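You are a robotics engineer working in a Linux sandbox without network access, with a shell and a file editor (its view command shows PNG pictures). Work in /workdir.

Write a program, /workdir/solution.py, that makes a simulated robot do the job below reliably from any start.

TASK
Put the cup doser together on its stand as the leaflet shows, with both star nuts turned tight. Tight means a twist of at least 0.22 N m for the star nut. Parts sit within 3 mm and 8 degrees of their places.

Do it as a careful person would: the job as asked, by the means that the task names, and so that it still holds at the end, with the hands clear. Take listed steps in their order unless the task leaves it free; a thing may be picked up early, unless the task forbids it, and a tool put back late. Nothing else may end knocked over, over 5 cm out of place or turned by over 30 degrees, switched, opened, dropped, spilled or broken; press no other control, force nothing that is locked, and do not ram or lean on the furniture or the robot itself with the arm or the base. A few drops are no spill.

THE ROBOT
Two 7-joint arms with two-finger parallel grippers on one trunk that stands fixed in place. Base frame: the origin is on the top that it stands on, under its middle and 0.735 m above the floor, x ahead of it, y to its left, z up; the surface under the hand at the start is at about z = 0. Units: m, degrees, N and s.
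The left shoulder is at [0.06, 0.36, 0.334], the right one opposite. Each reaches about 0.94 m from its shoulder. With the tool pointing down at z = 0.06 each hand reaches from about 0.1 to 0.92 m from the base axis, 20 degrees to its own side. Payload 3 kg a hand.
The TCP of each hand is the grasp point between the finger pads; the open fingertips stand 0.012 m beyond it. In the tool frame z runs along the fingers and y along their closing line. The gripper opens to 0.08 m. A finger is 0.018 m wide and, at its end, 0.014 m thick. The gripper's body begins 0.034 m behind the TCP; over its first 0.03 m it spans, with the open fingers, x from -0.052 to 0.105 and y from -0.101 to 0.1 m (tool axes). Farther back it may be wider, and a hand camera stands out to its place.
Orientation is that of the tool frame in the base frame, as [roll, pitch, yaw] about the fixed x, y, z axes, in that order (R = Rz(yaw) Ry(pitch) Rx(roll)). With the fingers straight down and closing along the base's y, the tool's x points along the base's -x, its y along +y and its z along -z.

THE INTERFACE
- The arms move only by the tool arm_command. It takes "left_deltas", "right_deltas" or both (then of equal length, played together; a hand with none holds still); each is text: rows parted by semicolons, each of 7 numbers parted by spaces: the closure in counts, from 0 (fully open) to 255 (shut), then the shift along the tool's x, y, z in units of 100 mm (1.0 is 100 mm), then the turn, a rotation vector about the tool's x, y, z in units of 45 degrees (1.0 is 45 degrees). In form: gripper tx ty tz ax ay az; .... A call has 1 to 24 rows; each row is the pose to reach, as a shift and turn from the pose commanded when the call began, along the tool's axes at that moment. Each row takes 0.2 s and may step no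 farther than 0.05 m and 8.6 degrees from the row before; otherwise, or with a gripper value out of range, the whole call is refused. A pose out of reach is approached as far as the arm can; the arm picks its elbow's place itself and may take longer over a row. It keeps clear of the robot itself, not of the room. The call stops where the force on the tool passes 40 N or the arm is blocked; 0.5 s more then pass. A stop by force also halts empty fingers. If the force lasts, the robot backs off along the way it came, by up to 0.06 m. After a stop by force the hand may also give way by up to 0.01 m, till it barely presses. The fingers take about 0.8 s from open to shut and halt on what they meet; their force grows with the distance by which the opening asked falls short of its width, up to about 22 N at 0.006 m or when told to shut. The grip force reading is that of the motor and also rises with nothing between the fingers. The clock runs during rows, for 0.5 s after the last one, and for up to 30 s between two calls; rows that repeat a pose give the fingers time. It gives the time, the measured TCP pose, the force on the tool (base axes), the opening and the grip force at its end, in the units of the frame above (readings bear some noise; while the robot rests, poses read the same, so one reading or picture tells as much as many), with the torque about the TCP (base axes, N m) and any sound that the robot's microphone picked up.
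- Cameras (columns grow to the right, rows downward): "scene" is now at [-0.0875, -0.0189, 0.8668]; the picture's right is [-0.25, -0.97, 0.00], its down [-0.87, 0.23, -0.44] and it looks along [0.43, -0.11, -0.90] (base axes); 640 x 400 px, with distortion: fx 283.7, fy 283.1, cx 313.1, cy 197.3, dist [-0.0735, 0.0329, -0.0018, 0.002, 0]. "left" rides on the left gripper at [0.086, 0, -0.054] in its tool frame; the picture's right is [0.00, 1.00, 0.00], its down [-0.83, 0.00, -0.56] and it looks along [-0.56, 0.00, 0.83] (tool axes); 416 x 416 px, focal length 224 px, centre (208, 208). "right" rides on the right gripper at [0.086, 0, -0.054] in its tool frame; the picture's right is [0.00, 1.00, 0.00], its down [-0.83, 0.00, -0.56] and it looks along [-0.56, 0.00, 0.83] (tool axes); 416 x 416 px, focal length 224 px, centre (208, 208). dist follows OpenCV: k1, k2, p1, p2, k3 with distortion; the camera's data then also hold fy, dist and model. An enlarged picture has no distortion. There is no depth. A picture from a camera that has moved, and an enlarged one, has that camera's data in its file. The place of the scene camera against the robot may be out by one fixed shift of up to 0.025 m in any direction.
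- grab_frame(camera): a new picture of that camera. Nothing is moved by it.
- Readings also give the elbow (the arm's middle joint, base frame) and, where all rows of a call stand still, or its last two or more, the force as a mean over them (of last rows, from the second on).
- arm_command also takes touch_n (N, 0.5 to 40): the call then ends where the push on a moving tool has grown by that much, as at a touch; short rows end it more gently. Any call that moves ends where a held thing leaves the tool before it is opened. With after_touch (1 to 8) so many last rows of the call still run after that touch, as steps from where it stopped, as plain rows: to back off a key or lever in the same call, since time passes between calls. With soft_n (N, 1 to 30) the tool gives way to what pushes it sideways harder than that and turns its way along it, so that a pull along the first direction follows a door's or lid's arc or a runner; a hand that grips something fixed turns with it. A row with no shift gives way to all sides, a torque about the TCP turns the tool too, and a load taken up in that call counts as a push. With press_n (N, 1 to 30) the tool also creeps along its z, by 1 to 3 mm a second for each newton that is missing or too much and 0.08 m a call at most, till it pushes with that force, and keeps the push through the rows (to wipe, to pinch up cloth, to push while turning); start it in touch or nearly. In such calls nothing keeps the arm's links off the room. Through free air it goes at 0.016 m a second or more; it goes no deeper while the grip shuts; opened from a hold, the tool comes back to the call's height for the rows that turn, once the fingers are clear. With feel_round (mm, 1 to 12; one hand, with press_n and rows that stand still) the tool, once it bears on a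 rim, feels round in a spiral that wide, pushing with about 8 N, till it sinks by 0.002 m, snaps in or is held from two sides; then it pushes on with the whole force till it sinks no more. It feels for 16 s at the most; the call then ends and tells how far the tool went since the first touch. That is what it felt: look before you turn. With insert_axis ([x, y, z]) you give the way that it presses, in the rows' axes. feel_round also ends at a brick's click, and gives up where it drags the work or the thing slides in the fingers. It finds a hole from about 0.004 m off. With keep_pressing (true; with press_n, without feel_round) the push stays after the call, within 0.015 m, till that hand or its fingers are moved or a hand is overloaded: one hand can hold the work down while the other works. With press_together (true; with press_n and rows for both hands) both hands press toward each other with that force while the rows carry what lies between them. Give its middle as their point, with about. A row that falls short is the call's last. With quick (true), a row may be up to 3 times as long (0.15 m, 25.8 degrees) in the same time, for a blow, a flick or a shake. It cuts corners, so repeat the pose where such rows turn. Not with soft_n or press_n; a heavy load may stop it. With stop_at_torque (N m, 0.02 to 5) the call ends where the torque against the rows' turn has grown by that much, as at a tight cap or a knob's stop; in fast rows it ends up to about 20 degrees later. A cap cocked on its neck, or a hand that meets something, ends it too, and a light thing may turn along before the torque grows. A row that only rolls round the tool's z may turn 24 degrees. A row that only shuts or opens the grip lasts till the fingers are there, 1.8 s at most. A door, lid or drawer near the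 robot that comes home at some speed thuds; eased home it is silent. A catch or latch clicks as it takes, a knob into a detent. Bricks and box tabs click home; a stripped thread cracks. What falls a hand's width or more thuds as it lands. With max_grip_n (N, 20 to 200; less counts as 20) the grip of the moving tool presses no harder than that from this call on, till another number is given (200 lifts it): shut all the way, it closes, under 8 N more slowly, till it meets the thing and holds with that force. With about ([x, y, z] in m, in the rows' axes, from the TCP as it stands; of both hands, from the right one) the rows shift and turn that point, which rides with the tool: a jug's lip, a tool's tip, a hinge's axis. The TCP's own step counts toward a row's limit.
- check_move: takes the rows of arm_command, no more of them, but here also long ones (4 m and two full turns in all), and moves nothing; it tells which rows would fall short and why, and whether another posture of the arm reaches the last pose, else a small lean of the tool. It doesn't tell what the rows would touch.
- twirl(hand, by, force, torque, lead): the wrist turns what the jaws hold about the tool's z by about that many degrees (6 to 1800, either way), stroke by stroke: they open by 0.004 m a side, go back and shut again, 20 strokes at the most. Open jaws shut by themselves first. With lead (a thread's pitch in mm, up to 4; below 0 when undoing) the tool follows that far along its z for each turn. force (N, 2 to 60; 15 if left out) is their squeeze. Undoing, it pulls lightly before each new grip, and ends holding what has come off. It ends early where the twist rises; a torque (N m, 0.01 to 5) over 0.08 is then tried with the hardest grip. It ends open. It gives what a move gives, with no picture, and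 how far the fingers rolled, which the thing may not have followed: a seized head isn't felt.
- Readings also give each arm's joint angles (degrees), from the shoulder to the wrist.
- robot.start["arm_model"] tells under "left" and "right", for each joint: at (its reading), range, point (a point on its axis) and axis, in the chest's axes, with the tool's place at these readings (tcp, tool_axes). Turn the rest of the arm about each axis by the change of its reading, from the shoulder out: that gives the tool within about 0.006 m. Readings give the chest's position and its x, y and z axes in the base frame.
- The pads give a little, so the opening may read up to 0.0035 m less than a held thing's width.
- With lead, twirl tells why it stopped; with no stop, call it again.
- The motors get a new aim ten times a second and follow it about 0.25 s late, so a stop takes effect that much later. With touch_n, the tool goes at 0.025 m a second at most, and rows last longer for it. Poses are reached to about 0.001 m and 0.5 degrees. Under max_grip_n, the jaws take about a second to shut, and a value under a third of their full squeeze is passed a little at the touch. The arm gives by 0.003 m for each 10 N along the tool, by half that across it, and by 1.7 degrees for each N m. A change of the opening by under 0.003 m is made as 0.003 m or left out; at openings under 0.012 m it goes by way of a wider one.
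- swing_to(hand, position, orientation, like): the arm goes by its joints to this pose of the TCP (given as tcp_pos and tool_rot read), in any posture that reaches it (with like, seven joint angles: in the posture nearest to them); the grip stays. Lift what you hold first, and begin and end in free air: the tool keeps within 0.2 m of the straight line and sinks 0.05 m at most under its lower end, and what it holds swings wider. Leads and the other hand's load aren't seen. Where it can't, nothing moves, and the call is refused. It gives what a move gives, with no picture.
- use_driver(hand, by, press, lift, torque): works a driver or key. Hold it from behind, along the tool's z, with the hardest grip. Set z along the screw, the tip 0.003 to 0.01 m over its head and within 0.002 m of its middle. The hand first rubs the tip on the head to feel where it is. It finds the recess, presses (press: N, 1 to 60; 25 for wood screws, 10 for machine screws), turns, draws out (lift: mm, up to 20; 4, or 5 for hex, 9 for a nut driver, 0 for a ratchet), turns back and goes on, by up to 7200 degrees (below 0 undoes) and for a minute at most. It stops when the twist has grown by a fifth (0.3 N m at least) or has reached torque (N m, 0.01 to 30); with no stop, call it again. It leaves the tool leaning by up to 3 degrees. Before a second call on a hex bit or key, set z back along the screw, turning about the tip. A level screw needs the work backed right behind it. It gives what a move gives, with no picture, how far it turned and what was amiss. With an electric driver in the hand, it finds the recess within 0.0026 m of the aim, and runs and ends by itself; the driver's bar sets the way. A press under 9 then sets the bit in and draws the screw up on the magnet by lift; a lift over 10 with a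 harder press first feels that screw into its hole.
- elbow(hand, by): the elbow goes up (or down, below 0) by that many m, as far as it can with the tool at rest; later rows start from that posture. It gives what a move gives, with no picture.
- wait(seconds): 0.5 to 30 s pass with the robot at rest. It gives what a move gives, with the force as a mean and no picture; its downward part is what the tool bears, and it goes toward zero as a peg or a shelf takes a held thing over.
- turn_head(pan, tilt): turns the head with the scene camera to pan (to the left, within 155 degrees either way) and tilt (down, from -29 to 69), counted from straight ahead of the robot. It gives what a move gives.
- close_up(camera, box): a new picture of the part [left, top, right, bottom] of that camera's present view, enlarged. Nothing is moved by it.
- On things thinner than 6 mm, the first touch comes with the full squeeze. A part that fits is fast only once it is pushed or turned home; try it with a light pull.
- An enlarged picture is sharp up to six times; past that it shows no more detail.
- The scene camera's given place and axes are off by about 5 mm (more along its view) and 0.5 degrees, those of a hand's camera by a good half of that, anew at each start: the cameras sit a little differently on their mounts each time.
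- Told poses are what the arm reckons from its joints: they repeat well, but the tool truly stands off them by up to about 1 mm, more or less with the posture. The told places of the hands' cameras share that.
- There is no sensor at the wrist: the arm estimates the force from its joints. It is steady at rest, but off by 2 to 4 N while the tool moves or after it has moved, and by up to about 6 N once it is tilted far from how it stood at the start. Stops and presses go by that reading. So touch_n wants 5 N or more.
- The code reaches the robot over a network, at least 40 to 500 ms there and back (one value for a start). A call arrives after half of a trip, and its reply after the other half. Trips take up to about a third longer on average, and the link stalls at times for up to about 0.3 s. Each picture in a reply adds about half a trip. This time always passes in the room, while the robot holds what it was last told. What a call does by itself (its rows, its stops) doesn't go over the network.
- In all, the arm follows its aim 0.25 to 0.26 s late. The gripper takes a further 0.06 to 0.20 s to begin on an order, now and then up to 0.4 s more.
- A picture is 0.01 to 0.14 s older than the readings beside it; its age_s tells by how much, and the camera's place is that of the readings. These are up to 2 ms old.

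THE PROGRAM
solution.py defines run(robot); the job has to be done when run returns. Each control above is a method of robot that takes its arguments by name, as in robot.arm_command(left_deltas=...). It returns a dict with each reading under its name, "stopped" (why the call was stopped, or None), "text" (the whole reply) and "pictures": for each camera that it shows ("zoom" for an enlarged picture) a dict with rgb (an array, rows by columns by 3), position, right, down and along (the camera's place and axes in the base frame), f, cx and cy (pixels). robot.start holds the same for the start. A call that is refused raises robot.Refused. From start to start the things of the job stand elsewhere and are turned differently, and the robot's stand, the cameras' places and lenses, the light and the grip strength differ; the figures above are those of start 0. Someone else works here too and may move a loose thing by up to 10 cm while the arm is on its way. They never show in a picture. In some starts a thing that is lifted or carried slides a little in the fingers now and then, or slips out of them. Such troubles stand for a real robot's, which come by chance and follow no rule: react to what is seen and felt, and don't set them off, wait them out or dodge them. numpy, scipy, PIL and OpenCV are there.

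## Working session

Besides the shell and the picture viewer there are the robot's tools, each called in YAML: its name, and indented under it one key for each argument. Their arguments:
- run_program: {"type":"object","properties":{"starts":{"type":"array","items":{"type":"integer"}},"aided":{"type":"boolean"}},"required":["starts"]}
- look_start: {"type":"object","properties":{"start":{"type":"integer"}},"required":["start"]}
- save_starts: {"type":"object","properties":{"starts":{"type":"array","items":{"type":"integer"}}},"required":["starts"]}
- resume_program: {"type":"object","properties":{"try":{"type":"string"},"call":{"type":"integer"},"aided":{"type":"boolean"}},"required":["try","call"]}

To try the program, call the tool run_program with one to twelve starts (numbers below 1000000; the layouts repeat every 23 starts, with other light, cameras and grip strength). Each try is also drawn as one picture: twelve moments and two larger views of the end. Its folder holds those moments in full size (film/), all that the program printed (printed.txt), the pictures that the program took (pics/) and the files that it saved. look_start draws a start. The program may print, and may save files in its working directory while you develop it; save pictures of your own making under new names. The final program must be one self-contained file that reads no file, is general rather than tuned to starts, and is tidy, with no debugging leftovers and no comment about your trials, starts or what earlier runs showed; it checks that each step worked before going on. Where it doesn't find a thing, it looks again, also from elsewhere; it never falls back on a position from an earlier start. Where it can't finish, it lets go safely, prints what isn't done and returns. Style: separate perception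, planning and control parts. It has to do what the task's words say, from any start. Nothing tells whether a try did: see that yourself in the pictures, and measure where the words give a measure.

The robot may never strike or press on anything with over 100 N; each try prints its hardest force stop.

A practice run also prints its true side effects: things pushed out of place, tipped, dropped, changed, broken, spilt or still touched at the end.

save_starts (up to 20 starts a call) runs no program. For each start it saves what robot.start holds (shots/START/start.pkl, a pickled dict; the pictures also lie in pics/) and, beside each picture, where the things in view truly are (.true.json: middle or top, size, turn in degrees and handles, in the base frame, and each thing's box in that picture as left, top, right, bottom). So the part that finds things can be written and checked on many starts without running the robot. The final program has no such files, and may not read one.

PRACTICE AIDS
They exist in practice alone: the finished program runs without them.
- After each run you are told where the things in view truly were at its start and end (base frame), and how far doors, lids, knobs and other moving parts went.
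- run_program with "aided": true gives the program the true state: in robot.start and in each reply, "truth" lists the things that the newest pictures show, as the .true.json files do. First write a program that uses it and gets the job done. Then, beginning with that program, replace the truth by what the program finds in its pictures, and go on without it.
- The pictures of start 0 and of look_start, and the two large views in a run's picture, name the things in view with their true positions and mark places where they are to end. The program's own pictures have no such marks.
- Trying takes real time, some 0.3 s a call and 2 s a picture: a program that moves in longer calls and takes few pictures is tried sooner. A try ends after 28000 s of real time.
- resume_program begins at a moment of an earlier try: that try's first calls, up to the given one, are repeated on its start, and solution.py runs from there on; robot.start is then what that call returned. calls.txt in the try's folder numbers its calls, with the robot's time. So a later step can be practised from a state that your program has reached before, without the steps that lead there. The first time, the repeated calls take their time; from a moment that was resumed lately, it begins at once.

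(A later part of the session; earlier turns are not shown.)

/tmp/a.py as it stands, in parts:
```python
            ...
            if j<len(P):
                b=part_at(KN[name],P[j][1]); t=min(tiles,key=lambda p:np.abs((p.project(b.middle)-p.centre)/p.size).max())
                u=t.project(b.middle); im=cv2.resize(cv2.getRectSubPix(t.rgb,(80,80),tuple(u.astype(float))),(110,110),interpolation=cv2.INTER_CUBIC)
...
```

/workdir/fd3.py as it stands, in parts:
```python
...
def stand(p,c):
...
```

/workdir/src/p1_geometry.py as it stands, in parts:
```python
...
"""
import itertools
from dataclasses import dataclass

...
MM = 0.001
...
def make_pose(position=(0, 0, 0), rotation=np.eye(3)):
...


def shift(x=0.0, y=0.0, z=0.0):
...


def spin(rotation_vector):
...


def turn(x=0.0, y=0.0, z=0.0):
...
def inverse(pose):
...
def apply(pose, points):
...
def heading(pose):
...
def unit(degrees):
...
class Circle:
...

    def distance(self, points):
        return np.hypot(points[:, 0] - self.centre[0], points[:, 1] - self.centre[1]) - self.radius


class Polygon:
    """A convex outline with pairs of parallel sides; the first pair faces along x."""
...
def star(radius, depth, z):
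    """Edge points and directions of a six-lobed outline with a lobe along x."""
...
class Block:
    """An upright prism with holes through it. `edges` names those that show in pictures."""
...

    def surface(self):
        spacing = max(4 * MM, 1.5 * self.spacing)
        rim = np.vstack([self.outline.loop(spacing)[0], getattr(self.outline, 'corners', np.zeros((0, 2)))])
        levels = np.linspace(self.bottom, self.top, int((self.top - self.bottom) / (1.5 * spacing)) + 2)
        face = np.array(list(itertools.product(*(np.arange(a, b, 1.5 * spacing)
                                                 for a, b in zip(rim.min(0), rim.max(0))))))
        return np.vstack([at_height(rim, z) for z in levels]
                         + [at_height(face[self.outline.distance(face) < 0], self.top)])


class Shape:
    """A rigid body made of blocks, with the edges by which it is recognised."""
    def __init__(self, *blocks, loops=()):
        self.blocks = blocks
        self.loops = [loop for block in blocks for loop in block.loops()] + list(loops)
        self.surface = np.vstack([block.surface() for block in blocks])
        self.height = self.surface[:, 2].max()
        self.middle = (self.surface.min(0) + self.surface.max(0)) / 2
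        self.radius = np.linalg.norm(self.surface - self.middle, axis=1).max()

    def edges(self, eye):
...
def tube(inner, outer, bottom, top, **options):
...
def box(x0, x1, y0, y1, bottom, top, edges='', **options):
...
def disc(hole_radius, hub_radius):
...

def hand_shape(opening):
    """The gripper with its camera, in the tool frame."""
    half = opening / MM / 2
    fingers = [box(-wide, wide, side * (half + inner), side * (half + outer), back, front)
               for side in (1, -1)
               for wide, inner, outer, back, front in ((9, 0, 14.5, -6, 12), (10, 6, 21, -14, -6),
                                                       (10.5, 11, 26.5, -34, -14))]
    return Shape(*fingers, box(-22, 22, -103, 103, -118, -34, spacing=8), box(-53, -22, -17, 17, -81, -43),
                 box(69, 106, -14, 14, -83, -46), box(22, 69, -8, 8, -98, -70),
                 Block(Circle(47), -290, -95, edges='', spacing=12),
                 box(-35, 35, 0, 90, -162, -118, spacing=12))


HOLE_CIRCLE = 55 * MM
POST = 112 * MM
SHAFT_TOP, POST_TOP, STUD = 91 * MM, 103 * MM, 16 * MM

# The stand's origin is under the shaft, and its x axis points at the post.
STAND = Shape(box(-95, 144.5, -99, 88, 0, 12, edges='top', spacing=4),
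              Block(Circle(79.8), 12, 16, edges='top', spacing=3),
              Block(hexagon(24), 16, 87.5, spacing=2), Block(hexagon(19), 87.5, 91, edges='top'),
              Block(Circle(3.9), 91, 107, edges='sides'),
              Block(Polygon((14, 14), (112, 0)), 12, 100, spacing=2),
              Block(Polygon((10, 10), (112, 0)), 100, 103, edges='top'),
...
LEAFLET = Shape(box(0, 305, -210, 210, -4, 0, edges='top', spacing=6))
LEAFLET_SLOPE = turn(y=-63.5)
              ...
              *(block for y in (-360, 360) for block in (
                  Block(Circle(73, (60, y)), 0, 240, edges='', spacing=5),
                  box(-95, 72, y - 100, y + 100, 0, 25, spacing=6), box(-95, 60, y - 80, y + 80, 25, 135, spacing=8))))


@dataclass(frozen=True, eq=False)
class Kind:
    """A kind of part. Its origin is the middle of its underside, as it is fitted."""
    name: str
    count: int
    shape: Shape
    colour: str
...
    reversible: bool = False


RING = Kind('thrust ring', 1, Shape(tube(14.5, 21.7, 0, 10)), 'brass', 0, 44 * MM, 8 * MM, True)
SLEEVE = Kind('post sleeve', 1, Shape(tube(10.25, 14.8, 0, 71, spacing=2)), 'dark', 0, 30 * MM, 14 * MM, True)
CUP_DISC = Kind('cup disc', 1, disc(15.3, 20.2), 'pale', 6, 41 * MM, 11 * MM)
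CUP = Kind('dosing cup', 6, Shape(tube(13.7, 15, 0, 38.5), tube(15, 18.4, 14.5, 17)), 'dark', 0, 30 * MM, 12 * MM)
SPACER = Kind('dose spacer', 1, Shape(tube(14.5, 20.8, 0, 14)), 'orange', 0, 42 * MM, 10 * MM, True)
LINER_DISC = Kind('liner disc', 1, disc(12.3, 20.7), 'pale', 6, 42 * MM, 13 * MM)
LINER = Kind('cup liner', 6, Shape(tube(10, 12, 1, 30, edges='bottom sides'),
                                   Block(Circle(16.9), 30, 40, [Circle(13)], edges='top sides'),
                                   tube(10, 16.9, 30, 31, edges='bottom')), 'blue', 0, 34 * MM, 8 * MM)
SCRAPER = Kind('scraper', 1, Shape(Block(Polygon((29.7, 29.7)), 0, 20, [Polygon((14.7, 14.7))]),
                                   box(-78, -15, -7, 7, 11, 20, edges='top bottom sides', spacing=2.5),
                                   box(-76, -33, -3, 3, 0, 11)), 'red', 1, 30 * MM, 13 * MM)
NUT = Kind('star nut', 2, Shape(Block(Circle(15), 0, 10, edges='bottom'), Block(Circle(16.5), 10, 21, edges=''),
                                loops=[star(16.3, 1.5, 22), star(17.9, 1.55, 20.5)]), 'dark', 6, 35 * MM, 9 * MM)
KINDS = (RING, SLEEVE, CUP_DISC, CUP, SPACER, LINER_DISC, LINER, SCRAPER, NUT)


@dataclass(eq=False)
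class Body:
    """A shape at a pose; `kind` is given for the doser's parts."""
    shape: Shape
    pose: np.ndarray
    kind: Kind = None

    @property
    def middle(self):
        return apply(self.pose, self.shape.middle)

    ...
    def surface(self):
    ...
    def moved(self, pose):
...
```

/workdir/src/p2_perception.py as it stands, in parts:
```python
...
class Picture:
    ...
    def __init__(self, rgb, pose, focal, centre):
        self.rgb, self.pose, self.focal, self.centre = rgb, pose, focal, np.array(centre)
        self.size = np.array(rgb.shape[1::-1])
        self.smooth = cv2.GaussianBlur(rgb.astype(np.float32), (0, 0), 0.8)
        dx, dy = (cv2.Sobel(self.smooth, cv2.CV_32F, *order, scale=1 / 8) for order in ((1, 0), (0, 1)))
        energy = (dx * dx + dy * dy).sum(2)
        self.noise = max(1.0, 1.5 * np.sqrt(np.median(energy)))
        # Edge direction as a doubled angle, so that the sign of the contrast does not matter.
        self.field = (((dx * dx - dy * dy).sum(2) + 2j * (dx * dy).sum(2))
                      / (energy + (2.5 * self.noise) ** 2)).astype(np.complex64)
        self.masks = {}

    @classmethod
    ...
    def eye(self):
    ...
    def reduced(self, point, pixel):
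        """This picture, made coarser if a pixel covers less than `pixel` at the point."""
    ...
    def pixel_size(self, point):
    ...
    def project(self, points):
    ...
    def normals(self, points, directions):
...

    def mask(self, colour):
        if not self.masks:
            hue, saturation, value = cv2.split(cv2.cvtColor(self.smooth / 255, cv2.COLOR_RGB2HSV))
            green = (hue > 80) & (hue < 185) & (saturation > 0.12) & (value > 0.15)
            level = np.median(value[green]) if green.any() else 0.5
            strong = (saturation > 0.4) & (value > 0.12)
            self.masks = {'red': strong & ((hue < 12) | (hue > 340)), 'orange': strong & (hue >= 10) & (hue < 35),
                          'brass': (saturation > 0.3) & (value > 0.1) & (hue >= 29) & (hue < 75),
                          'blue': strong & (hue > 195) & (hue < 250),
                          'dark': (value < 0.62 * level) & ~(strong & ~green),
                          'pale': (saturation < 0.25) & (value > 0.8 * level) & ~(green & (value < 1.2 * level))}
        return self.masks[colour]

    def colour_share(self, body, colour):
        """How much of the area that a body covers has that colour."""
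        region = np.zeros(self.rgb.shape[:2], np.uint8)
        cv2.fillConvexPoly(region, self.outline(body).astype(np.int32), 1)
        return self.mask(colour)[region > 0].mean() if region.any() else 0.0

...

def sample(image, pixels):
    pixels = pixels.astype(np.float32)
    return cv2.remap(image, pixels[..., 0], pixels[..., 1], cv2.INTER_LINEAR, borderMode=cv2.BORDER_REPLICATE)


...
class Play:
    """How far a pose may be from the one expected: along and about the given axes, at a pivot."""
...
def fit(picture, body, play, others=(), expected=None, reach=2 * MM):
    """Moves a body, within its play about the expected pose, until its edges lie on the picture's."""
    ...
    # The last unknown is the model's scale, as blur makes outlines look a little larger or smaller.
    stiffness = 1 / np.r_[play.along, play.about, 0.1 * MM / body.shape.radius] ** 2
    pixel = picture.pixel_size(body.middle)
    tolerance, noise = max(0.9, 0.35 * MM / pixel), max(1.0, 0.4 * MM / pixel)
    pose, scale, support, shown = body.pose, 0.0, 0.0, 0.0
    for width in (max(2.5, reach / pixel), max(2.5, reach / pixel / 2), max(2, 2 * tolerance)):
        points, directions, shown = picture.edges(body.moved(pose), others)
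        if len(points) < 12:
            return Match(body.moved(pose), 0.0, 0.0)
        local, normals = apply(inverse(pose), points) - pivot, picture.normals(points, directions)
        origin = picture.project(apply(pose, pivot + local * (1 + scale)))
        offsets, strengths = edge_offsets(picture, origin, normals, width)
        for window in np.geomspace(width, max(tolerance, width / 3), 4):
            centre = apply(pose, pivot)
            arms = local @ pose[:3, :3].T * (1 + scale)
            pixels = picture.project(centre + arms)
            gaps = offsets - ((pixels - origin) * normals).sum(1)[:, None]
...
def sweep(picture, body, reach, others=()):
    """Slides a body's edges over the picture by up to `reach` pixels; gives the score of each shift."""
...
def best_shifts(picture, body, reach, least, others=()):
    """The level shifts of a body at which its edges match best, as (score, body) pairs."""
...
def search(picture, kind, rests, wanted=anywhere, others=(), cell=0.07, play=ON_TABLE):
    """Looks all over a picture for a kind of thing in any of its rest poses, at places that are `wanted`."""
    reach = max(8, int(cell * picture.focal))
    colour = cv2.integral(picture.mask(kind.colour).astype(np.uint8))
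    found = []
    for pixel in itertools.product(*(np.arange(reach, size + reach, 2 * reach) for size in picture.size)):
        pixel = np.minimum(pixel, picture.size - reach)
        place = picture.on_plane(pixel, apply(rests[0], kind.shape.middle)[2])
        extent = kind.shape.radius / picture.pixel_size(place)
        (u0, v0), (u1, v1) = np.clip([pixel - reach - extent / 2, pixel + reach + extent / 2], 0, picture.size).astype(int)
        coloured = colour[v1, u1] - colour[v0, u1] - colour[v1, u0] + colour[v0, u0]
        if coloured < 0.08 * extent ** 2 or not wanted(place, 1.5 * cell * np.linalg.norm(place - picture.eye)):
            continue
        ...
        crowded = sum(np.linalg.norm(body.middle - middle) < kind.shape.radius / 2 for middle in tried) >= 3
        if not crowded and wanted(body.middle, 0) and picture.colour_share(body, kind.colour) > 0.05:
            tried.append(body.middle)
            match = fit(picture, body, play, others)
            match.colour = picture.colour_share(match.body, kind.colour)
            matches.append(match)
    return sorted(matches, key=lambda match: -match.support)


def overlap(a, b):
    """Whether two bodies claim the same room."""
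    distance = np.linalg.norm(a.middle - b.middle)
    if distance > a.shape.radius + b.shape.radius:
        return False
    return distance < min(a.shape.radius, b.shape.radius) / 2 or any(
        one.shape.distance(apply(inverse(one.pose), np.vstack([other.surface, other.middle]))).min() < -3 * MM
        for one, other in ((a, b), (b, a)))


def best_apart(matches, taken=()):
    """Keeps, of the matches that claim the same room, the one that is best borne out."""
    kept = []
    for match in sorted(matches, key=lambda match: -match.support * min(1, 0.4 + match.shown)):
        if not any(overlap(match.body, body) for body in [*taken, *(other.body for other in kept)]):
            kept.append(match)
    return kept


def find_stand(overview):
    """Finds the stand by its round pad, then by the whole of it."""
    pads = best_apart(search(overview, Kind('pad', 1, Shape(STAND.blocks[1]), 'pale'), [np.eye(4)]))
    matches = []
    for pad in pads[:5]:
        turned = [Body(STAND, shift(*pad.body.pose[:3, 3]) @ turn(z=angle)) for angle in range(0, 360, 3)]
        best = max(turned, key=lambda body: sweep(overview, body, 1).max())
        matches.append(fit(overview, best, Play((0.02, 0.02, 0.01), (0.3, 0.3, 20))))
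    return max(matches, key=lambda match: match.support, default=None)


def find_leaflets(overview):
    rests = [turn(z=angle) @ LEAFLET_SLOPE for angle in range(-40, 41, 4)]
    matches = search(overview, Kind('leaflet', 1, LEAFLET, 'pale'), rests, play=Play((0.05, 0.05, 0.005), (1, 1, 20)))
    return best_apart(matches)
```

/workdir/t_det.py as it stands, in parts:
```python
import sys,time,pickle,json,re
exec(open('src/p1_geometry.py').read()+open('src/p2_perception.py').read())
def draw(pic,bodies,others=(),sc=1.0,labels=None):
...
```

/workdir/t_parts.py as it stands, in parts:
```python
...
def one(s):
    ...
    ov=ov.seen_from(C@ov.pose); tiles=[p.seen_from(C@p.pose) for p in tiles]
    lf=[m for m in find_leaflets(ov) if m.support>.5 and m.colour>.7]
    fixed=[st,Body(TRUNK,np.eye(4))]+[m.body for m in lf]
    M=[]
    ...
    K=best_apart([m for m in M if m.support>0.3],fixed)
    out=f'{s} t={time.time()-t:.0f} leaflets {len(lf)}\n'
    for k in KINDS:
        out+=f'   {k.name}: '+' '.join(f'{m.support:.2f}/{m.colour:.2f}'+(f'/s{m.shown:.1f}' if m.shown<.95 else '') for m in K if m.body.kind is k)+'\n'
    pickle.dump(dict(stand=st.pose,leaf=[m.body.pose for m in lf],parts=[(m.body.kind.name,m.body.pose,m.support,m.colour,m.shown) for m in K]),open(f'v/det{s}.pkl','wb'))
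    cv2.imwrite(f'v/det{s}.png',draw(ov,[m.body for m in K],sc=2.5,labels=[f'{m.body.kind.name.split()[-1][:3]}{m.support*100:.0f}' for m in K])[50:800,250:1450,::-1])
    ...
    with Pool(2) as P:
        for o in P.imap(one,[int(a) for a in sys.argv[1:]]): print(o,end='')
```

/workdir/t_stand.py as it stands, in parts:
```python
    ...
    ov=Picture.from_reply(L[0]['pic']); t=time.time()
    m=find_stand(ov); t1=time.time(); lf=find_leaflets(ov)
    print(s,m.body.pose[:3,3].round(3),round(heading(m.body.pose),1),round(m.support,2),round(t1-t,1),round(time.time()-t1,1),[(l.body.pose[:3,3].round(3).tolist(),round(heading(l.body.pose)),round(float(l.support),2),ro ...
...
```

View /workdir/v/a.png

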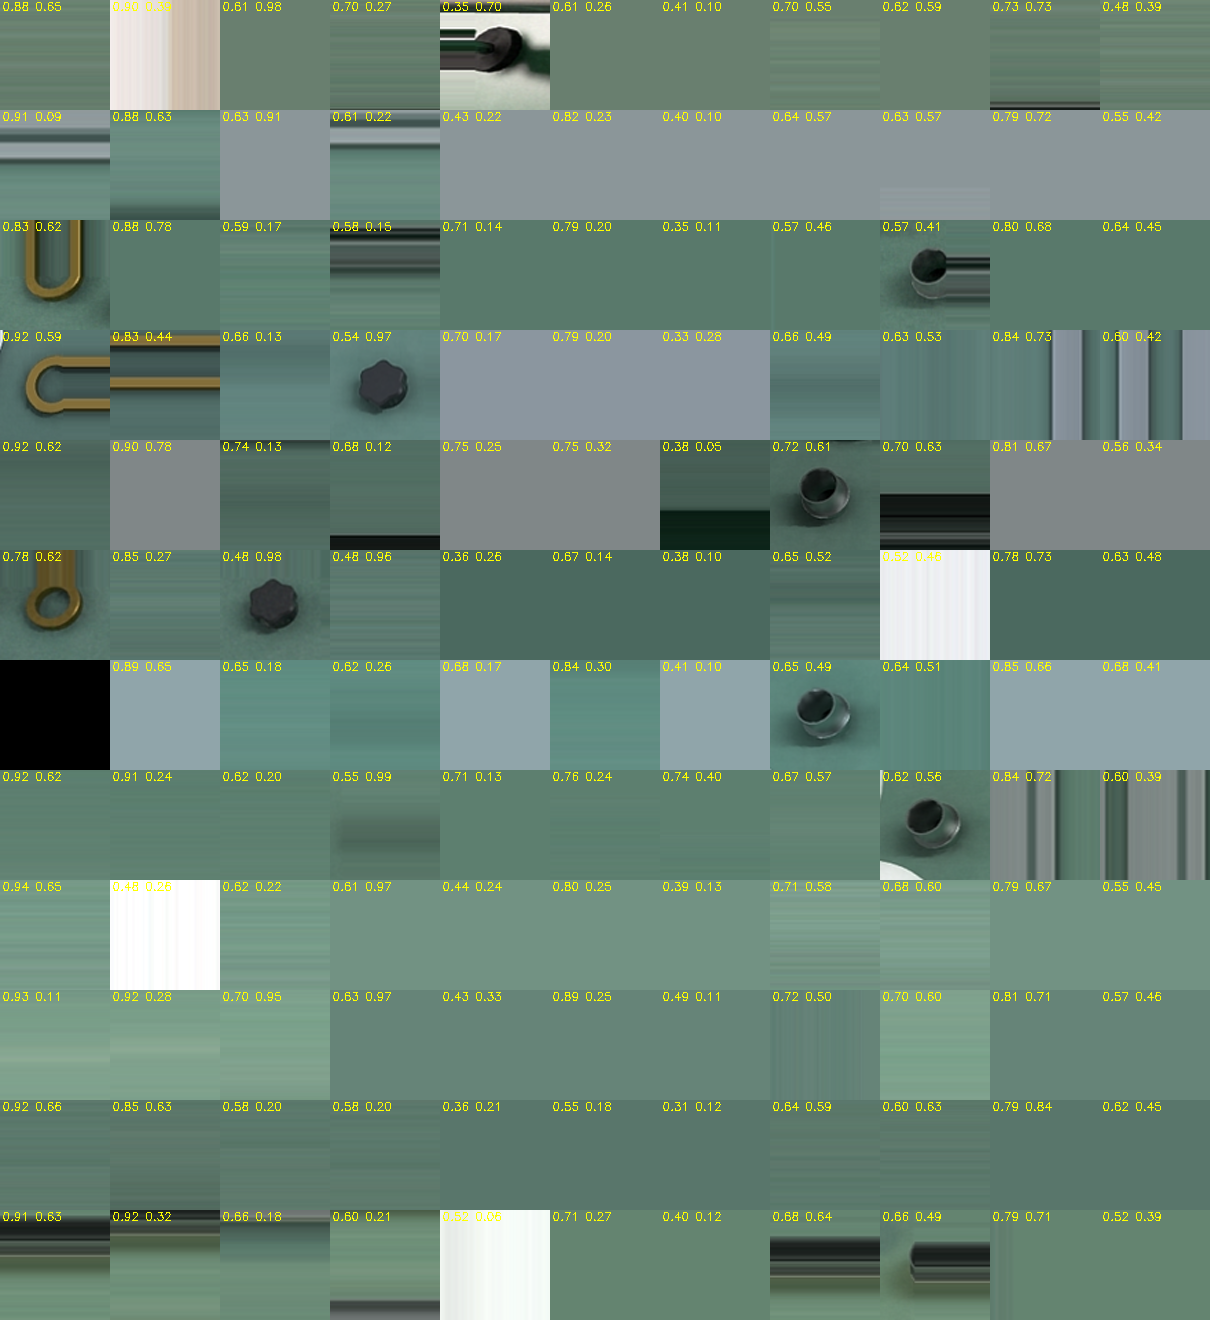

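```bash
cd /workdir && sed -i 's/(p.project(b.middle)-p.centre)/(p.project(b.middle)-p.size\/2)/' /tmp/a.py && sed -i '1a np.set_printoptions(suppress=True)' /tmp/a.py && python3 /tmp/a.py
```

```text
0  ring [39.41  0.63  0.6 ] tbl [139.65   0.18   0.45] acer [32.93  0.48  0.32] tbl [137.09   0.19   0.44]  nut [22.59  0.06  0.29] tbl [139.06   0.17   0.56]
1  ring [61.47  0.01  1.  ] tbl [158.92   0.24   0.66] acer [47.33  0.27  1.  ] tbl [158.92   0.24   0.66]  nut [204.26   0.05   0.31] tbl [159.15   0.24   0.62]
2  ring [45.35  0.58  0.47] tbl [154.22   0.26   0.49] acer [28.94  0.72  0.98] tbl [155.57   0.25   0.58]  nut [172.26   0.04   0.52] tbl [154.65   0.24   0.61]
3  ring [43.15  0.56  0.53] tbl [170.44   0.25   0.46] acer [20.14  0.45  0.98] tbl [170.53   0.24   0.55]  nut [217.82   0.11   0.33] tbl [170.44   0.25   0.46]
4  ring [41.76  0.6   0.51] tbl [156.1    0.24   0.41] acer [27.42  0.7   0.86] tbl [155.75   0.23   0.54]  nut [200.92   0.03   0.28] tbl [156.1    0.24   0.41]
5  ring [43.97  0.59  0.37] tbl [159.32   0.26   0.42] acer [30.87  0.36  0.99] tbl [158.55   0.22   0.56]  nut [207.46   0.09   0.23] tbl [159.5    0.24   0.5 ]
6  acer [31.74  0.62  0.96] tbl [165.68   0.29   0.68]  nut [194.81   0.14   0.35] tbl [165.86   0.3    0.53]
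7  ring [43.42  0.6   0.61] tbl [151.51   0.25   0.48] acer [40.98  0.31  0.96] tbl [150.65   0.23   0.65]  nut [151.66   0.04   0.43] tbl [150.65   0.23   0.65]
8  ring [60.13  0.44  1.  ] tbl [147.76   0.21   0.72] acer [33.2   0.34  0.42] tbl [149.04   0.23   0.54]  nut [32.04  0.02  0.72] tbl [147.76   0.21   0.72]
9  ring [60.02  0.15  1.  ] tbl [146.43   0.21   0.69] acer [57.55  0.09  1.  ] tbl [146.43   0.21   0.69]  nut [200.51   0.04   0.33] tbl [145.17   0.22   0.56]
10  ring [44.43  0.57  0.95] tbl [150.69   0.21   0.63] acer [25.66  0.51  1.  ] tbl [150.69   0.21   0.63]  nut [102.46   0.     0.51] tbl [150.69   0.21   0.63]
11  ring [42.05  0.58  0.82] tbl [137.59   0.21   0.71] acer [51.42  0.2   1.  ] tbl [137.59   0.21   0.71]  nut [149.68   0.03   0.46] tbl [137.59   0.21   0.71]
```

View /workdir/v/a.png

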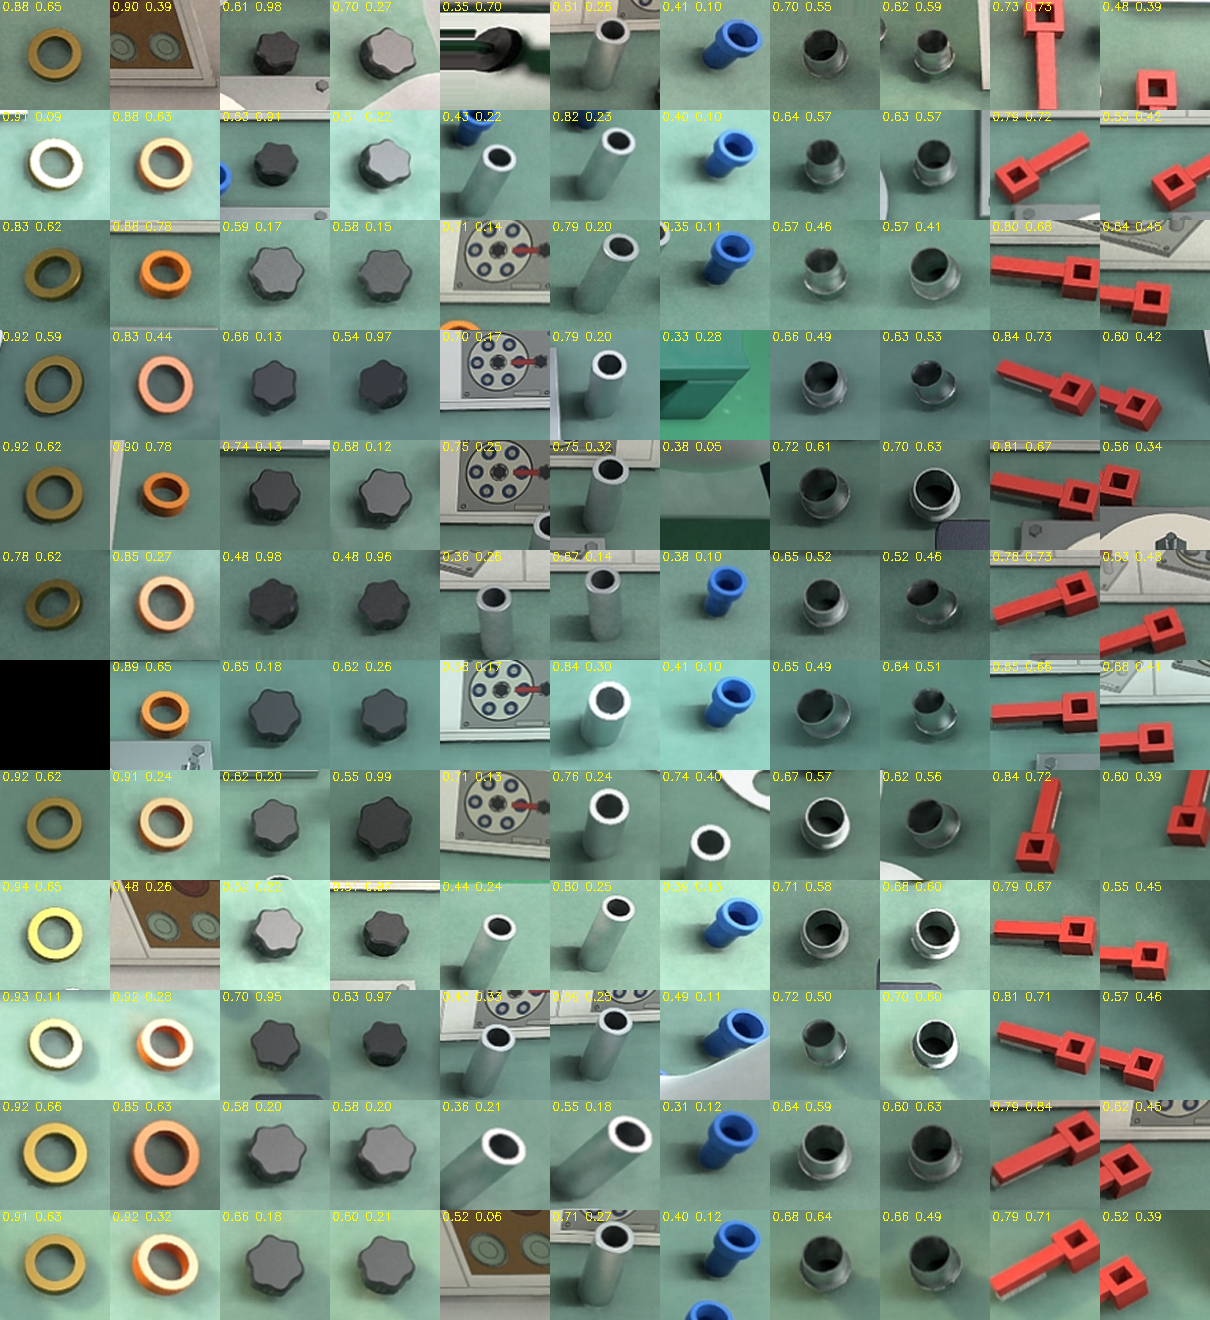

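```bash
cd /workdir && python3 - <<'E'
s=open('src/p1_geometry.py').read()
i=s.index("@dataclass(frozen=True, eq=False)\nclass Kind"); j=s.index("@dataclass(eq=False)\nclass Body")
s=s[:i]+'''@dataclass(frozen=True, eq=False)
class Kind:
    """A kind of part. Its origin is the middle of its underside, as it is fitted."""
    name: str
    shape: Shape
    colour: str
    share: float          # the least share of its area that shows this colour
    symmetry: int = 1     # how many turns about z look alike; 0 for a round part
    width: float = 0.0    # across the place where it is gripped
    overlap: float = 0.0  # how far the fingertips reach down past its top
    reversible: bool = False


RING = Kind('thrust ring', Shape(tube(14.5, 21.7, 0, 10)), 'brass', 0.15, 0, 44 * MM, 8 * MM, True)
SLEEVE = Kind('post sleeve', Shape(tube(10.25, 14.8, 0, 71, spacing=2)), 'dark', 0.05, 0, 30 * MM, 13 * MM, True)
CUP_DISC = Kind('cup disc', disc(15.3, 20.2), 'pale', 0.3, 6, 41 * MM, 11 * MM)
CUP = Kind('dosing cup', Shape(tube(13.7, 15, 0, 38.5), tube(15, 18.4, 14.5, 17)), 'dark', 0.2, 0, 30 * MM, 12 * MM)
SPACER = Kind('dose spacer', Shape(tube(14.5, 20.8, 0, 14)), 'orange', 0.15, 0, 42 * MM, 9 * MM, True)
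LINER_DISC = Kind('liner disc', disc(12.3, 20.7), 'pale', 0.3, 6, 42 * MM, 13 * MM)
LINER = Kind('cup liner', Shape(tube(10, 12, 1, 30, edges='bottom sides'),
                                Block(Circle(16.9), 30, 40, [Circle(13)], edges='top sides'),
                                tube(10, 16.9, 30, 31, edges='bottom')), 'blue', 0.4, 0, 34 * MM, 8 * MM)
SCRAPER = Kind('scraper', Shape(Block(Polygon((29.7, 29.7)), 0, 20, [Polygon((14.7, 14.7))]),
                                box(-78, -15, -7, 7, 11, 20, edges='top bottom sides', spacing=2.5),
                                box(-76, -33, -3, 3, 0, 11)), 'red', 0.45, 1, 30 * MM, 13 * MM)
NUT = Kind('star nut', Shape(Block(Circle(15), 0, 10, edges='bottom'), Block(Circle(16.5), 10, 21, edges=''),
                             loops=[star(16.3, 1.5, 22), star(17.9, 1.55, 20.5)]), 'grey', 0.6, 6, 36 * MM, 9 * MM)
KINDS = (RING, SLEEVE, CUP_DISC, CUP, SPACER, LINER_DISC, LINER, SCRAPER, NUT)


@dataclass(frozen=True, eq=False)
class Seat:
    """Where a part belongs: on the stand, or on the disc that `on` names."""
    kind: Kind
    pose: np.ndarray
    depth: float          # how far the part slides on its shaft or in its hole
    on: Kind = None


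def holes(kind, on, z, depth):
    return [Seat(kind, shift(*HOLE_CIRCLE * unit(60 * i), z), depth, on) for i in range(6)]


# The leaflet's steps 2 to 9.
SEATS = [Seat(SLEEVE, shift(POST, 0, 12 * MM), 91 * MM), Seat(RING, shift(z=16 * MM), 75 * MM),
         Seat(CUP_DISC, shift(z=26 * MM), 65 * MM),
         *holes(CUP, CUP_DISC, -8.5 * MM, 14.5 * MM),
         Seat(SPACER, shift(z=52 * MM), 39 * MM),
         Seat(LINER_DISC, shift(z=66 * MM), 25 * MM),
         *holes(LINER, LINER_DISC, -24 * MM, 30 * MM),
         Seat(SCRAPER, shift(POST, 0, 83 * MM), 20 * MM),
         Seat(NUT, shift(z=92 * MM), 15 * MM), Seat(NUT, shift(POST, 0, 103 * MM), 16 * MM)]


'''+s[j:]
s=s.replace("SHAFT_TOP, POST_TOP, STUD = 91 * MM, 103 * MM, 16 * MM\n","")
s=s.replace('''    def distance(self, points):
        return np.min([block.distance(points) for block in self.blocks], axis=0)
''','''    def distance(self, points, limit):
        """How near the points come to this shape (below zero: inside it), up to `limit`."""
        points = points[np.all((points > self.low - limit) & (points < self.high + limit), axis=1)]
        return min(block.distance(points[(points[:, 2] > block.bottom - limit) & (points[:, 2] < block.top + limit)])
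                   .min(initial=limit) for block in self.blocks)
''')
s=s.replace('''        self.height = self.surface[:, 2].max()
        self.middle = (self.surface.min(0) + self.surface.max(0)) / 2
''','''        self.low, self.high = self.surface.min(0), self.surface.max(0)
        self.middle, self.height = (self.low + self.high) / 2, self.high[2]
''')
s=s.replace("def hand_shape(opening):","@functools.lru_cache(maxsize=64)\ndef hand_shape(opening):").replace("import itertools\n","import functools\nimport itertools\n")
s=s.replace('''Block(Circle(73, (60, y)), 0, 240, edges='', spacing=5),''','''Block(Circle(73, (60, y)), 0, 240, edges='', spacing=5),
                  Block(Circle(95, (60, y)), 240, 400, edges='', spacing=10),''')
open('src/p1_geometry.py','w').write(s)

s=open('src/p2_perception.py').read()
i=s.index("    def mask(self, colour):"); j=s.index("    def colour_share")
s=s[:i]+'''    @functools.cached_property
    def masks(self):
        """For each colour, how well each pixel has it. Glare may be brass or orange."""
        hue, saturation, value = cv2.split(cv2.cvtColor(self.smooth / 255, cv2.COLOR_RGB2HSV))
        green = (hue > 80) & (hue < 185) & (saturation > 0.12) & (value > 0.15)
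        level, tint = (np.median(value[green]), np.median(saturation[green])) if green.mean() > 0.02 else (0.5, 0.25)
        strong = (saturation > 0.4) & (value > 0.12)
        dark = (value < 0.62 * level) & ~(strong & ~green)
        glare = 0.4 * ((value > 0.97) & (saturation < 0.45) & ~green)
        masks = {'red': strong & ((hue < 12) | (hue > 340)), 'blue': (saturation > 0.3) & (hue > 195) & (hue < 250),
                 'orange': np.maximum(strong & (hue >= 10) & (hue < 35), glare),
                 'brass': np.maximum(strong & (hue >= 33) & (hue < 75), glare),
                 'dark': dark, 'grey': dark | (saturation < 0.65 * tint),
                 'pale': (saturation < 0.25) & (value > 0.6 * level) & ~(green & (value < 1.2 * level))}
        return {colour: mask.astype(np.float32) for colour, mask in masks.items()}

'''+s[j:]
s=s.replace("        self.masks = {}\n","").replace("self.mask(colour)","self.masks[colour]").replace("picture.mask(kind.colour).astype(np.uint8)","picture.masks[kind.colour]")
i=s.index("    def colour_share"); j=s.index("def sample(")
s=s[:i]+'''    def silhouette(self, body):
        region = np.zeros(self.rgb.shape[:2], np.uint8)
        for block in body.shape.blocks:
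            pixels = np.clip(self.project(apply(body.pose, block.surface)), -4000, 4000)
            cv2.fillConvexPoly(region, cv2.convexHull(np.round(pixels).astype(np.int32)), 1)
        return region > 0

    def colour_share(self, body):
        """How much of the area that a part covers has its colour."""
        region = self.silhouette(body)
        return self.masks[body.kind.colour][region].mean() if region.any() else 0.0


'''+s[j:]
i=s.index("@dataclass\nclass Match"); j=s.index("@dataclass\nclass Play")
s=s[:i]+'''@dataclass
class Match:
    picture: Picture
    body: Body
    support: float    # how well the picture's edges bear out the model's, from 0 to 1
    shown: float      # the share of the model's edges that is in view

    @functools.cached_property
    def colour(self):
        return self.picture.colour_share(self.body)

    @property
    def sure(self):
        return self.support > 0.42 and self.shown > 0.35 and self.colour > self.body.kind.share

    @property
    def merit(self):
        return self.support * min(1, 0.4 + self.shown) + 0.3 * min(self.colour, 0.5)


'''+s[j:]
s=s.replace("Match(body.moved(pose),","Match(picture, body.moved(pose),")
s=s.replace('''picture.colour_share(body, kind.colour) > 0.05:
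            tried.append(body.middle)
            match = fit(picture, body, play, others)
            match.colour = picture.colour_share(match.body, kind.colour)
            matches.append(match)
    return sorted(matches, key=lambda match: -match.support)''','''picture.colour_share(body) > 0.7 * kind.share:
            tried.append(body.middle)
            matches.append(fit(picture, body, play, others))
    return [match for match in matches if match.sure]''')
i=s.index("def overlap(")
s=s[:i]+'''def overlap(a, b):
    """Whether two bodies claim the same room."""
    distance = np.linalg.norm(a.middle - b.middle)
    if distance > a.shape.radius + b.shape.radius:
        return False
    return distance < min(a.shape.radius, b.shape.radius) / 2 or any(
        one.shape.distance(apply(inverse(one.pose), np.vstack([other.surface, other.middle])), 0) < -3 * MM
        for one, other in ((a, b), (b, a)))


def explained(match, body):
    """Whether a match claims the room of a body, or much of the same part of the picture."""
    if np.linalg.norm(match.body.middle - body.middle) > 0.1 + body.shape.radius:
        return False
    return overlap(match.body, body) or match.picture.silhouette(body)[match.picture.silhouette(match.body)].mean() > 0.4


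def best_apart(matches, taken=()):
    """Keeps, of the matches that exclude each other, the one that is best borne out."""
    kept = []
    for match in sorted(matches, key=lambda match: -match.merit):
        if not (any(overlap(match.body, body) for body in taken) or any(explained(match, other.body) for other in kept)):
            kept.append(match)
    return kept


def find_parts(pictures, others, kinds=KINDS, wanted=anywhere, rests=upright_poses):
    return best_apart([match for picture in pictures for kind in kinds
                       for match in search(picture, kind, rests(kind), wanted, others)], others)


def locate(picture, body, play, others=(), reach=0.015):
    """Finds a body that is expected within `reach` of its pose."""
    coarse = picture.reduced(body.middle, 0.6 * MM)
    shifts = best_shifts(coarse, body, int(reach / coarse.pixel_size(body.middle)) + 1, 0.15, others)
    starts = [body] + [start for _, start in sorted(shifts, key=lambda pair: -pair[0])[:3]
                       if np.linalg.norm(start.middle - body.middle) > 1.5 * MM]
    return max((fit(picture, start, play, others) for start in starts), key=lambda match: match.support)


def find_stand(overview):
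    """Finds the stand by its round pad, then by the whole of it."""
    pads = best_apart(search(overview, Kind('pad', Shape(STAND.blocks[1]), 'pale', 0.4), [np.eye(4)]))
    matches = []
    for pad in pads[:6]:
        turned = [Body(STAND, shift(*pad.body.pose[:3, 3]) @ turn(z=angle)) for angle in range(0, 360, 3)]
        best = max(turned, key=lambda body: sweep(overview, body, 1).max())
        matches.append(fit(overview, best, Play((0.02, 0.02, 0.01), (0.3, 0.3, 20))))
    return max((match for match in matches if match.support > 0.45), key=lambda match: match.support, default=None)


def find_leaflets(overview):
    rests = [turn(z=angle) @ LEAFLET_SLOPE for angle in range(-40, 41, 4)]
    matches = search(overview, Kind('leaflet', LEAFLET, 'pale', 0.7), rests, play=Play((0.05, 0.05, 0.005), (1, 1, 20)))
    return [match.body for match in best_apart(matches) if match.support > 0.5]


def calibrate(views, stand):
    """From matches of the stand seen from several sides: how the camera sits on its mount, and the stand's pose."""
    samples = []
    for view in views:
        points, directions, _ = view.picture.edges(view.body)
        samples.append((view.picture, apply(inverse(view.body.pose), points), view.picture.project(points),
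                        view.picture.normals(points, directions)))

    def unpack(x):
        return (make_pose(x[:3] * MM, spin(x[3:6])),
                make_pose(stand.pose[:3, 3] * (1, 1, 0) + x[6:9] * MM, spin(x[9:12]) @ spin([0, 0, heading(stand.pose)])))

    def residuals(x):
        mount, pose = unpack(x)
        gaps = [((picture.project(apply(picture.pose @ inverse(picture.pose @ mount) @ pose, points)) - pixels)
                 * normals).sum(1) for picture, points, pixels, normals in samples]
        return np.concatenate(gaps + [x / (3, 3, 4, 0.4, 0.4, 0.4, 50, 50, 0.05, 0.03, 0.03, 20)])

    mount, pose = unpack(least_squares(residuals, np.zeros(12)).x)
    return mount, stand.moved(pose)
'''
open('src/p2_perception.py','w').write(s)
s=open('src/p1_geometry.py').read()
s=s.replace("    def surface(self):\n        spacing","    @functools.cached_property\n    def surface(self):\n        spacing").replace("block.surface() for","block.surface for")
open('src/p1_geometry.py','w').write(s)
s=open('t_parts.py').read()
s=s.replace("lf=[m for m in find_leaflets(ov) if m.support>.5 and m.colour>.7]","lf=find_leaflets(ov)").replace("[m.body for m in lf]","lf").replace("[m.body.pose for m in lf]","[m.pose for m in lf]")
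i=s.index("    M=[]"); j=s.index("    out=f")
s=s[:i]+"    K=find_parts(tiles,fixed)\n"+s[j:]
s=s.replace("leaflets {len(lf)}\\n","leaflets {[l.pose[:2,3].round(2).tolist() for l in lf]}\\n").replace("out+=f'   {k.name}: '","out+=f' | {k.name.split()[-1]}: '").replace("for m in K if m.body.kind is k)+'\\n'","for m in K if m.body.kind is k)").replace("print(o,end='')","print(o)")
open('t_parts.py','w').write(s)
E
OMP_NUM_THREADS=1 python3 t_parts.py 0 1 2 3 4 5 6 7 8 9 10 11
```

```text
0 t=35 leaflets [[0.56, -0.15], [0.48, 0.69]]
 | ring: 0.88/0.59 | sleeve: 0.61/0.25 | disc: 0.82/0.77 | cup: 0.70/0.55 0.62/0.61 0.62/0.53 0.59/0.69 0.57/0.58 0.53/0.53 | spacer:  | disc: 0.86/0.94 | liner: 0.82/0.95 0.79/0.96 0.79/0.95 0.75/0.93 0.75/0.80 | scraper: 0.73/0.88 | nut: 0.61/1.00
1 t=37 leaflets [[0.57, -0.1], [0.5, 0.82]]
 | ring: 0.91/0.16 | sleeve: 0.82/0.22 | disc: 0.90/0.73/s0.9 | cup: 0.64/0.57 0.63/0.57 0.63/0.56 0.62/0.55 0.62/0.46 0.60/0.55 | spacer: 0.88/0.62/s0.9 | disc: 0.84/0.86 | liner: 0.78/0.96 0.77/0.95 0.77/0.94 0.75/0.94 0.75/0.93 0.74/0.97 | scraper: 0.79/0.83 | nut: 0.63/0.99 0.60/0.97/s0.8 0.43/0.65/s0.7
2 t=34 leaflets [[0.59, -0.12], [0.5, 0.79]]
 | ring: 0.83/0.57 | sleeve: 0.79/0.19 | disc: 0.89/0.71 | cup: 0.57/0.47 0.56/0.49 0.57/0.41 0.55/0.46 0.56/0.41/s0.8 0.52/0.51 | spacer: 0.88/0.79 | disc: 0.86/0.86 | liner: 0.81/0.93 0.79/0.96 0.79/0.96 0.74/0.97/s0.9 0.72/0.96 | scraper: 0.80/0.80 | nut: 0.59/1.00 0.58/0.96
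3 t=39 leaflets [[0.52, 0.06]]
 | ring: 0.92/0.52 | sleeve: 0.79/0.19 | disc: 0.90/0.77/s0.7 | cup: 0.66/0.49 0.63/0.54 0.62/0.56 0.61/0.54 | spacer: 0.83/0.55/s0.4 | disc: 0.89/0.86/s0.9 | liner: 0.84/0.98 0.84/0.98 0.83/0.99/s0.9 0.82/0.98 0.82/0.99 0.81/0.98 | scraper: 0.84/0.84 | nut: 0.66/0.96 0.54/0.98 0.50/0.97/s0.5 0.47/0.97/s0.5
4 t=39 leaflets [[0.57, 0.01], [0.51, 0.89]]
 | ring: 0.92/0.56 | sleeve: 0.75/0.31 | disc: 0.92/0.73/s0.6 | cup: 0.72/0.62/s0.6 0.70/0.62/s0.8 0.65/0.55 0.65/0.56 0.62/0.63 0.62/0.60 | spacer: 0.90/0.77 | disc: 0.87/0.84 | liner: 0.82/0.95 0.78/0.96 0.76/0.71 0.76/0.91 0.75/0.96 | scraper: 0.81/0.79/s0.9 | nut: 0.74/0.98/s0.7 0.68/0.97
5 t=33 leaflets [[0.6, 0.09]]
 | ring: 0.78/0.55 | sleeve: 0.67/0.19 | disc: 0.84/0.71 | cup: 0.65/0.52/s0.9 0.52/0.49 0.51/0.52 | spacer: 0.85/0.34 | disc: 0.87/0.86 | liner: 0.80/0.96/s0.8 0.77/0.95 0.74/0.96 0.73/0.97 0.73/0.97 0.71/0.97 | scraper: 0.78/0.85 | nut: 0.48/0.99 0.48/0.98 0.46/0.99/s0.5
6 t=37 leaflets [[0.58, -0.03], [0.49, 0.88]]
 | ring:  | sleeve: 0.84/0.29 | disc: 0.92/0.66 | cup: 0.64/0.51 0.63/0.53 0.63/0.48/s0.9 0.63/0.54 0.62/0.56 0.59/0.43 | spacer: 0.89/0.64 | disc: 0.74/0.70/s0.5 | liner: 0.84/0.95 0.83/0.96 0.83/0.98 0.80/0.97 0.79/0.95 0.79/0.97 | scraper: 0.85/0.77 | nut: 0.65/0.97 0.62/0.97 0.53/0.98/s0.5 0.49/0.99/s0.5 0.57/0.88/s0.4 0.48/1.00/s0.5 0.45/0.97/s0.5
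7 t=38 leaflets [[0.55, 0.04], [0.5, 0.98]]
 | ring: 0.92/0.56 | sleeve: 0.75/0.37 | disc: 0.90/0.69 | cup: 0.67/0.58 0.60/0.61 0.57/0.51 0.57/0.57/s0.4 | spacer: 0.92/0.59/s0.5 | disc: 0.88/0.85 | liner: 0.81/0.92 0.81/0.95 0.79/0.95 0.78/0.95 0.80/0.69/s0.5 0.71/0.66 | scraper: 0.84/0.83 | nut: 0.62/0.97 0.55/0.99 0.49/0.99/s0.5 0.44/0.99/s0.5 0.43/1.00/s0.4
8 t=35 leaflets [[0.6, -0.11], [0.51, 0.76]]
 | ring: 0.94/0.58 | sleeve: 0.80/0.24 | disc: 0.90/0.73 | cup: 0.71/0.58/s0.6 0.68/0.59 0.61/0.54 0.60/0.57 0.58/0.59 0.54/0.53 | spacer:  | disc: 0.81/0.89 | liner: 0.80/0.91 0.78/0.95 0.77/0.92 0.77/0.93 0.74/0.73 | scraper: 0.79/0.78 | nut: 0.62/1.00 0.61/1.00
9 t=37 leaflets [[0.58, -0.22], [0.49, 0.69]]
 | ring: 0.93/0.17 | sleeve: 0.89/0.24/s0.5 | disc: 0.92/0.70 | cup: 0.72/0.50 0.70/0.60 0.68/0.46 0.66/0.58 0.65/0.51 0.57/0.67 | spacer: 0.92/0.39 | disc: 0.79/0.85 | liner: 0.84/0.97 0.83/0.96 0.82/0.96 0.79/0.95 | scraper: 0.81/0.82 | nut: 0.70/0.98 0.63/0.99
10 t=35 leaflets [[0.56, -0.21], [0.46, 0.69]]
 | ring: 0.92/0.61 | sleeve: 0.71/0.21/s0.9 | disc: 0.91/0.75 | cup: 0.64/0.60/s0.7 0.60/0.63 0.59/0.56 0.56/0.54 0.53/0.57 | spacer: 0.85/0.64 | disc: 0.88/0.88 | liner: 0.82/0.96 0.73/0.71 | scraper: 0.79/0.90/s0.7 | nut: 0.58/1.00 0.58/0.98
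11 t=38 leaflets [[0.57, -0.12], [0.49, 0.83]]
 | ring: 0.91/0.58 | sleeve: 0.71/0.27 | disc: 0.90/0.73 | cup: 0.68/0.64 0.66/0.50/s0.9 0.64/0.68 0.63/0.46 0.62/0.55 0.59/0.65 | spacer: 0.92/0.43 | disc: 0.86/0.88/s0.5 | liner: 0.83/0.93 0.82/0.94 0.82/0.94 0.81/0.95 | scraper: 0.79/0.83 | nut: 0.66/0.97 0.60/0.98
```

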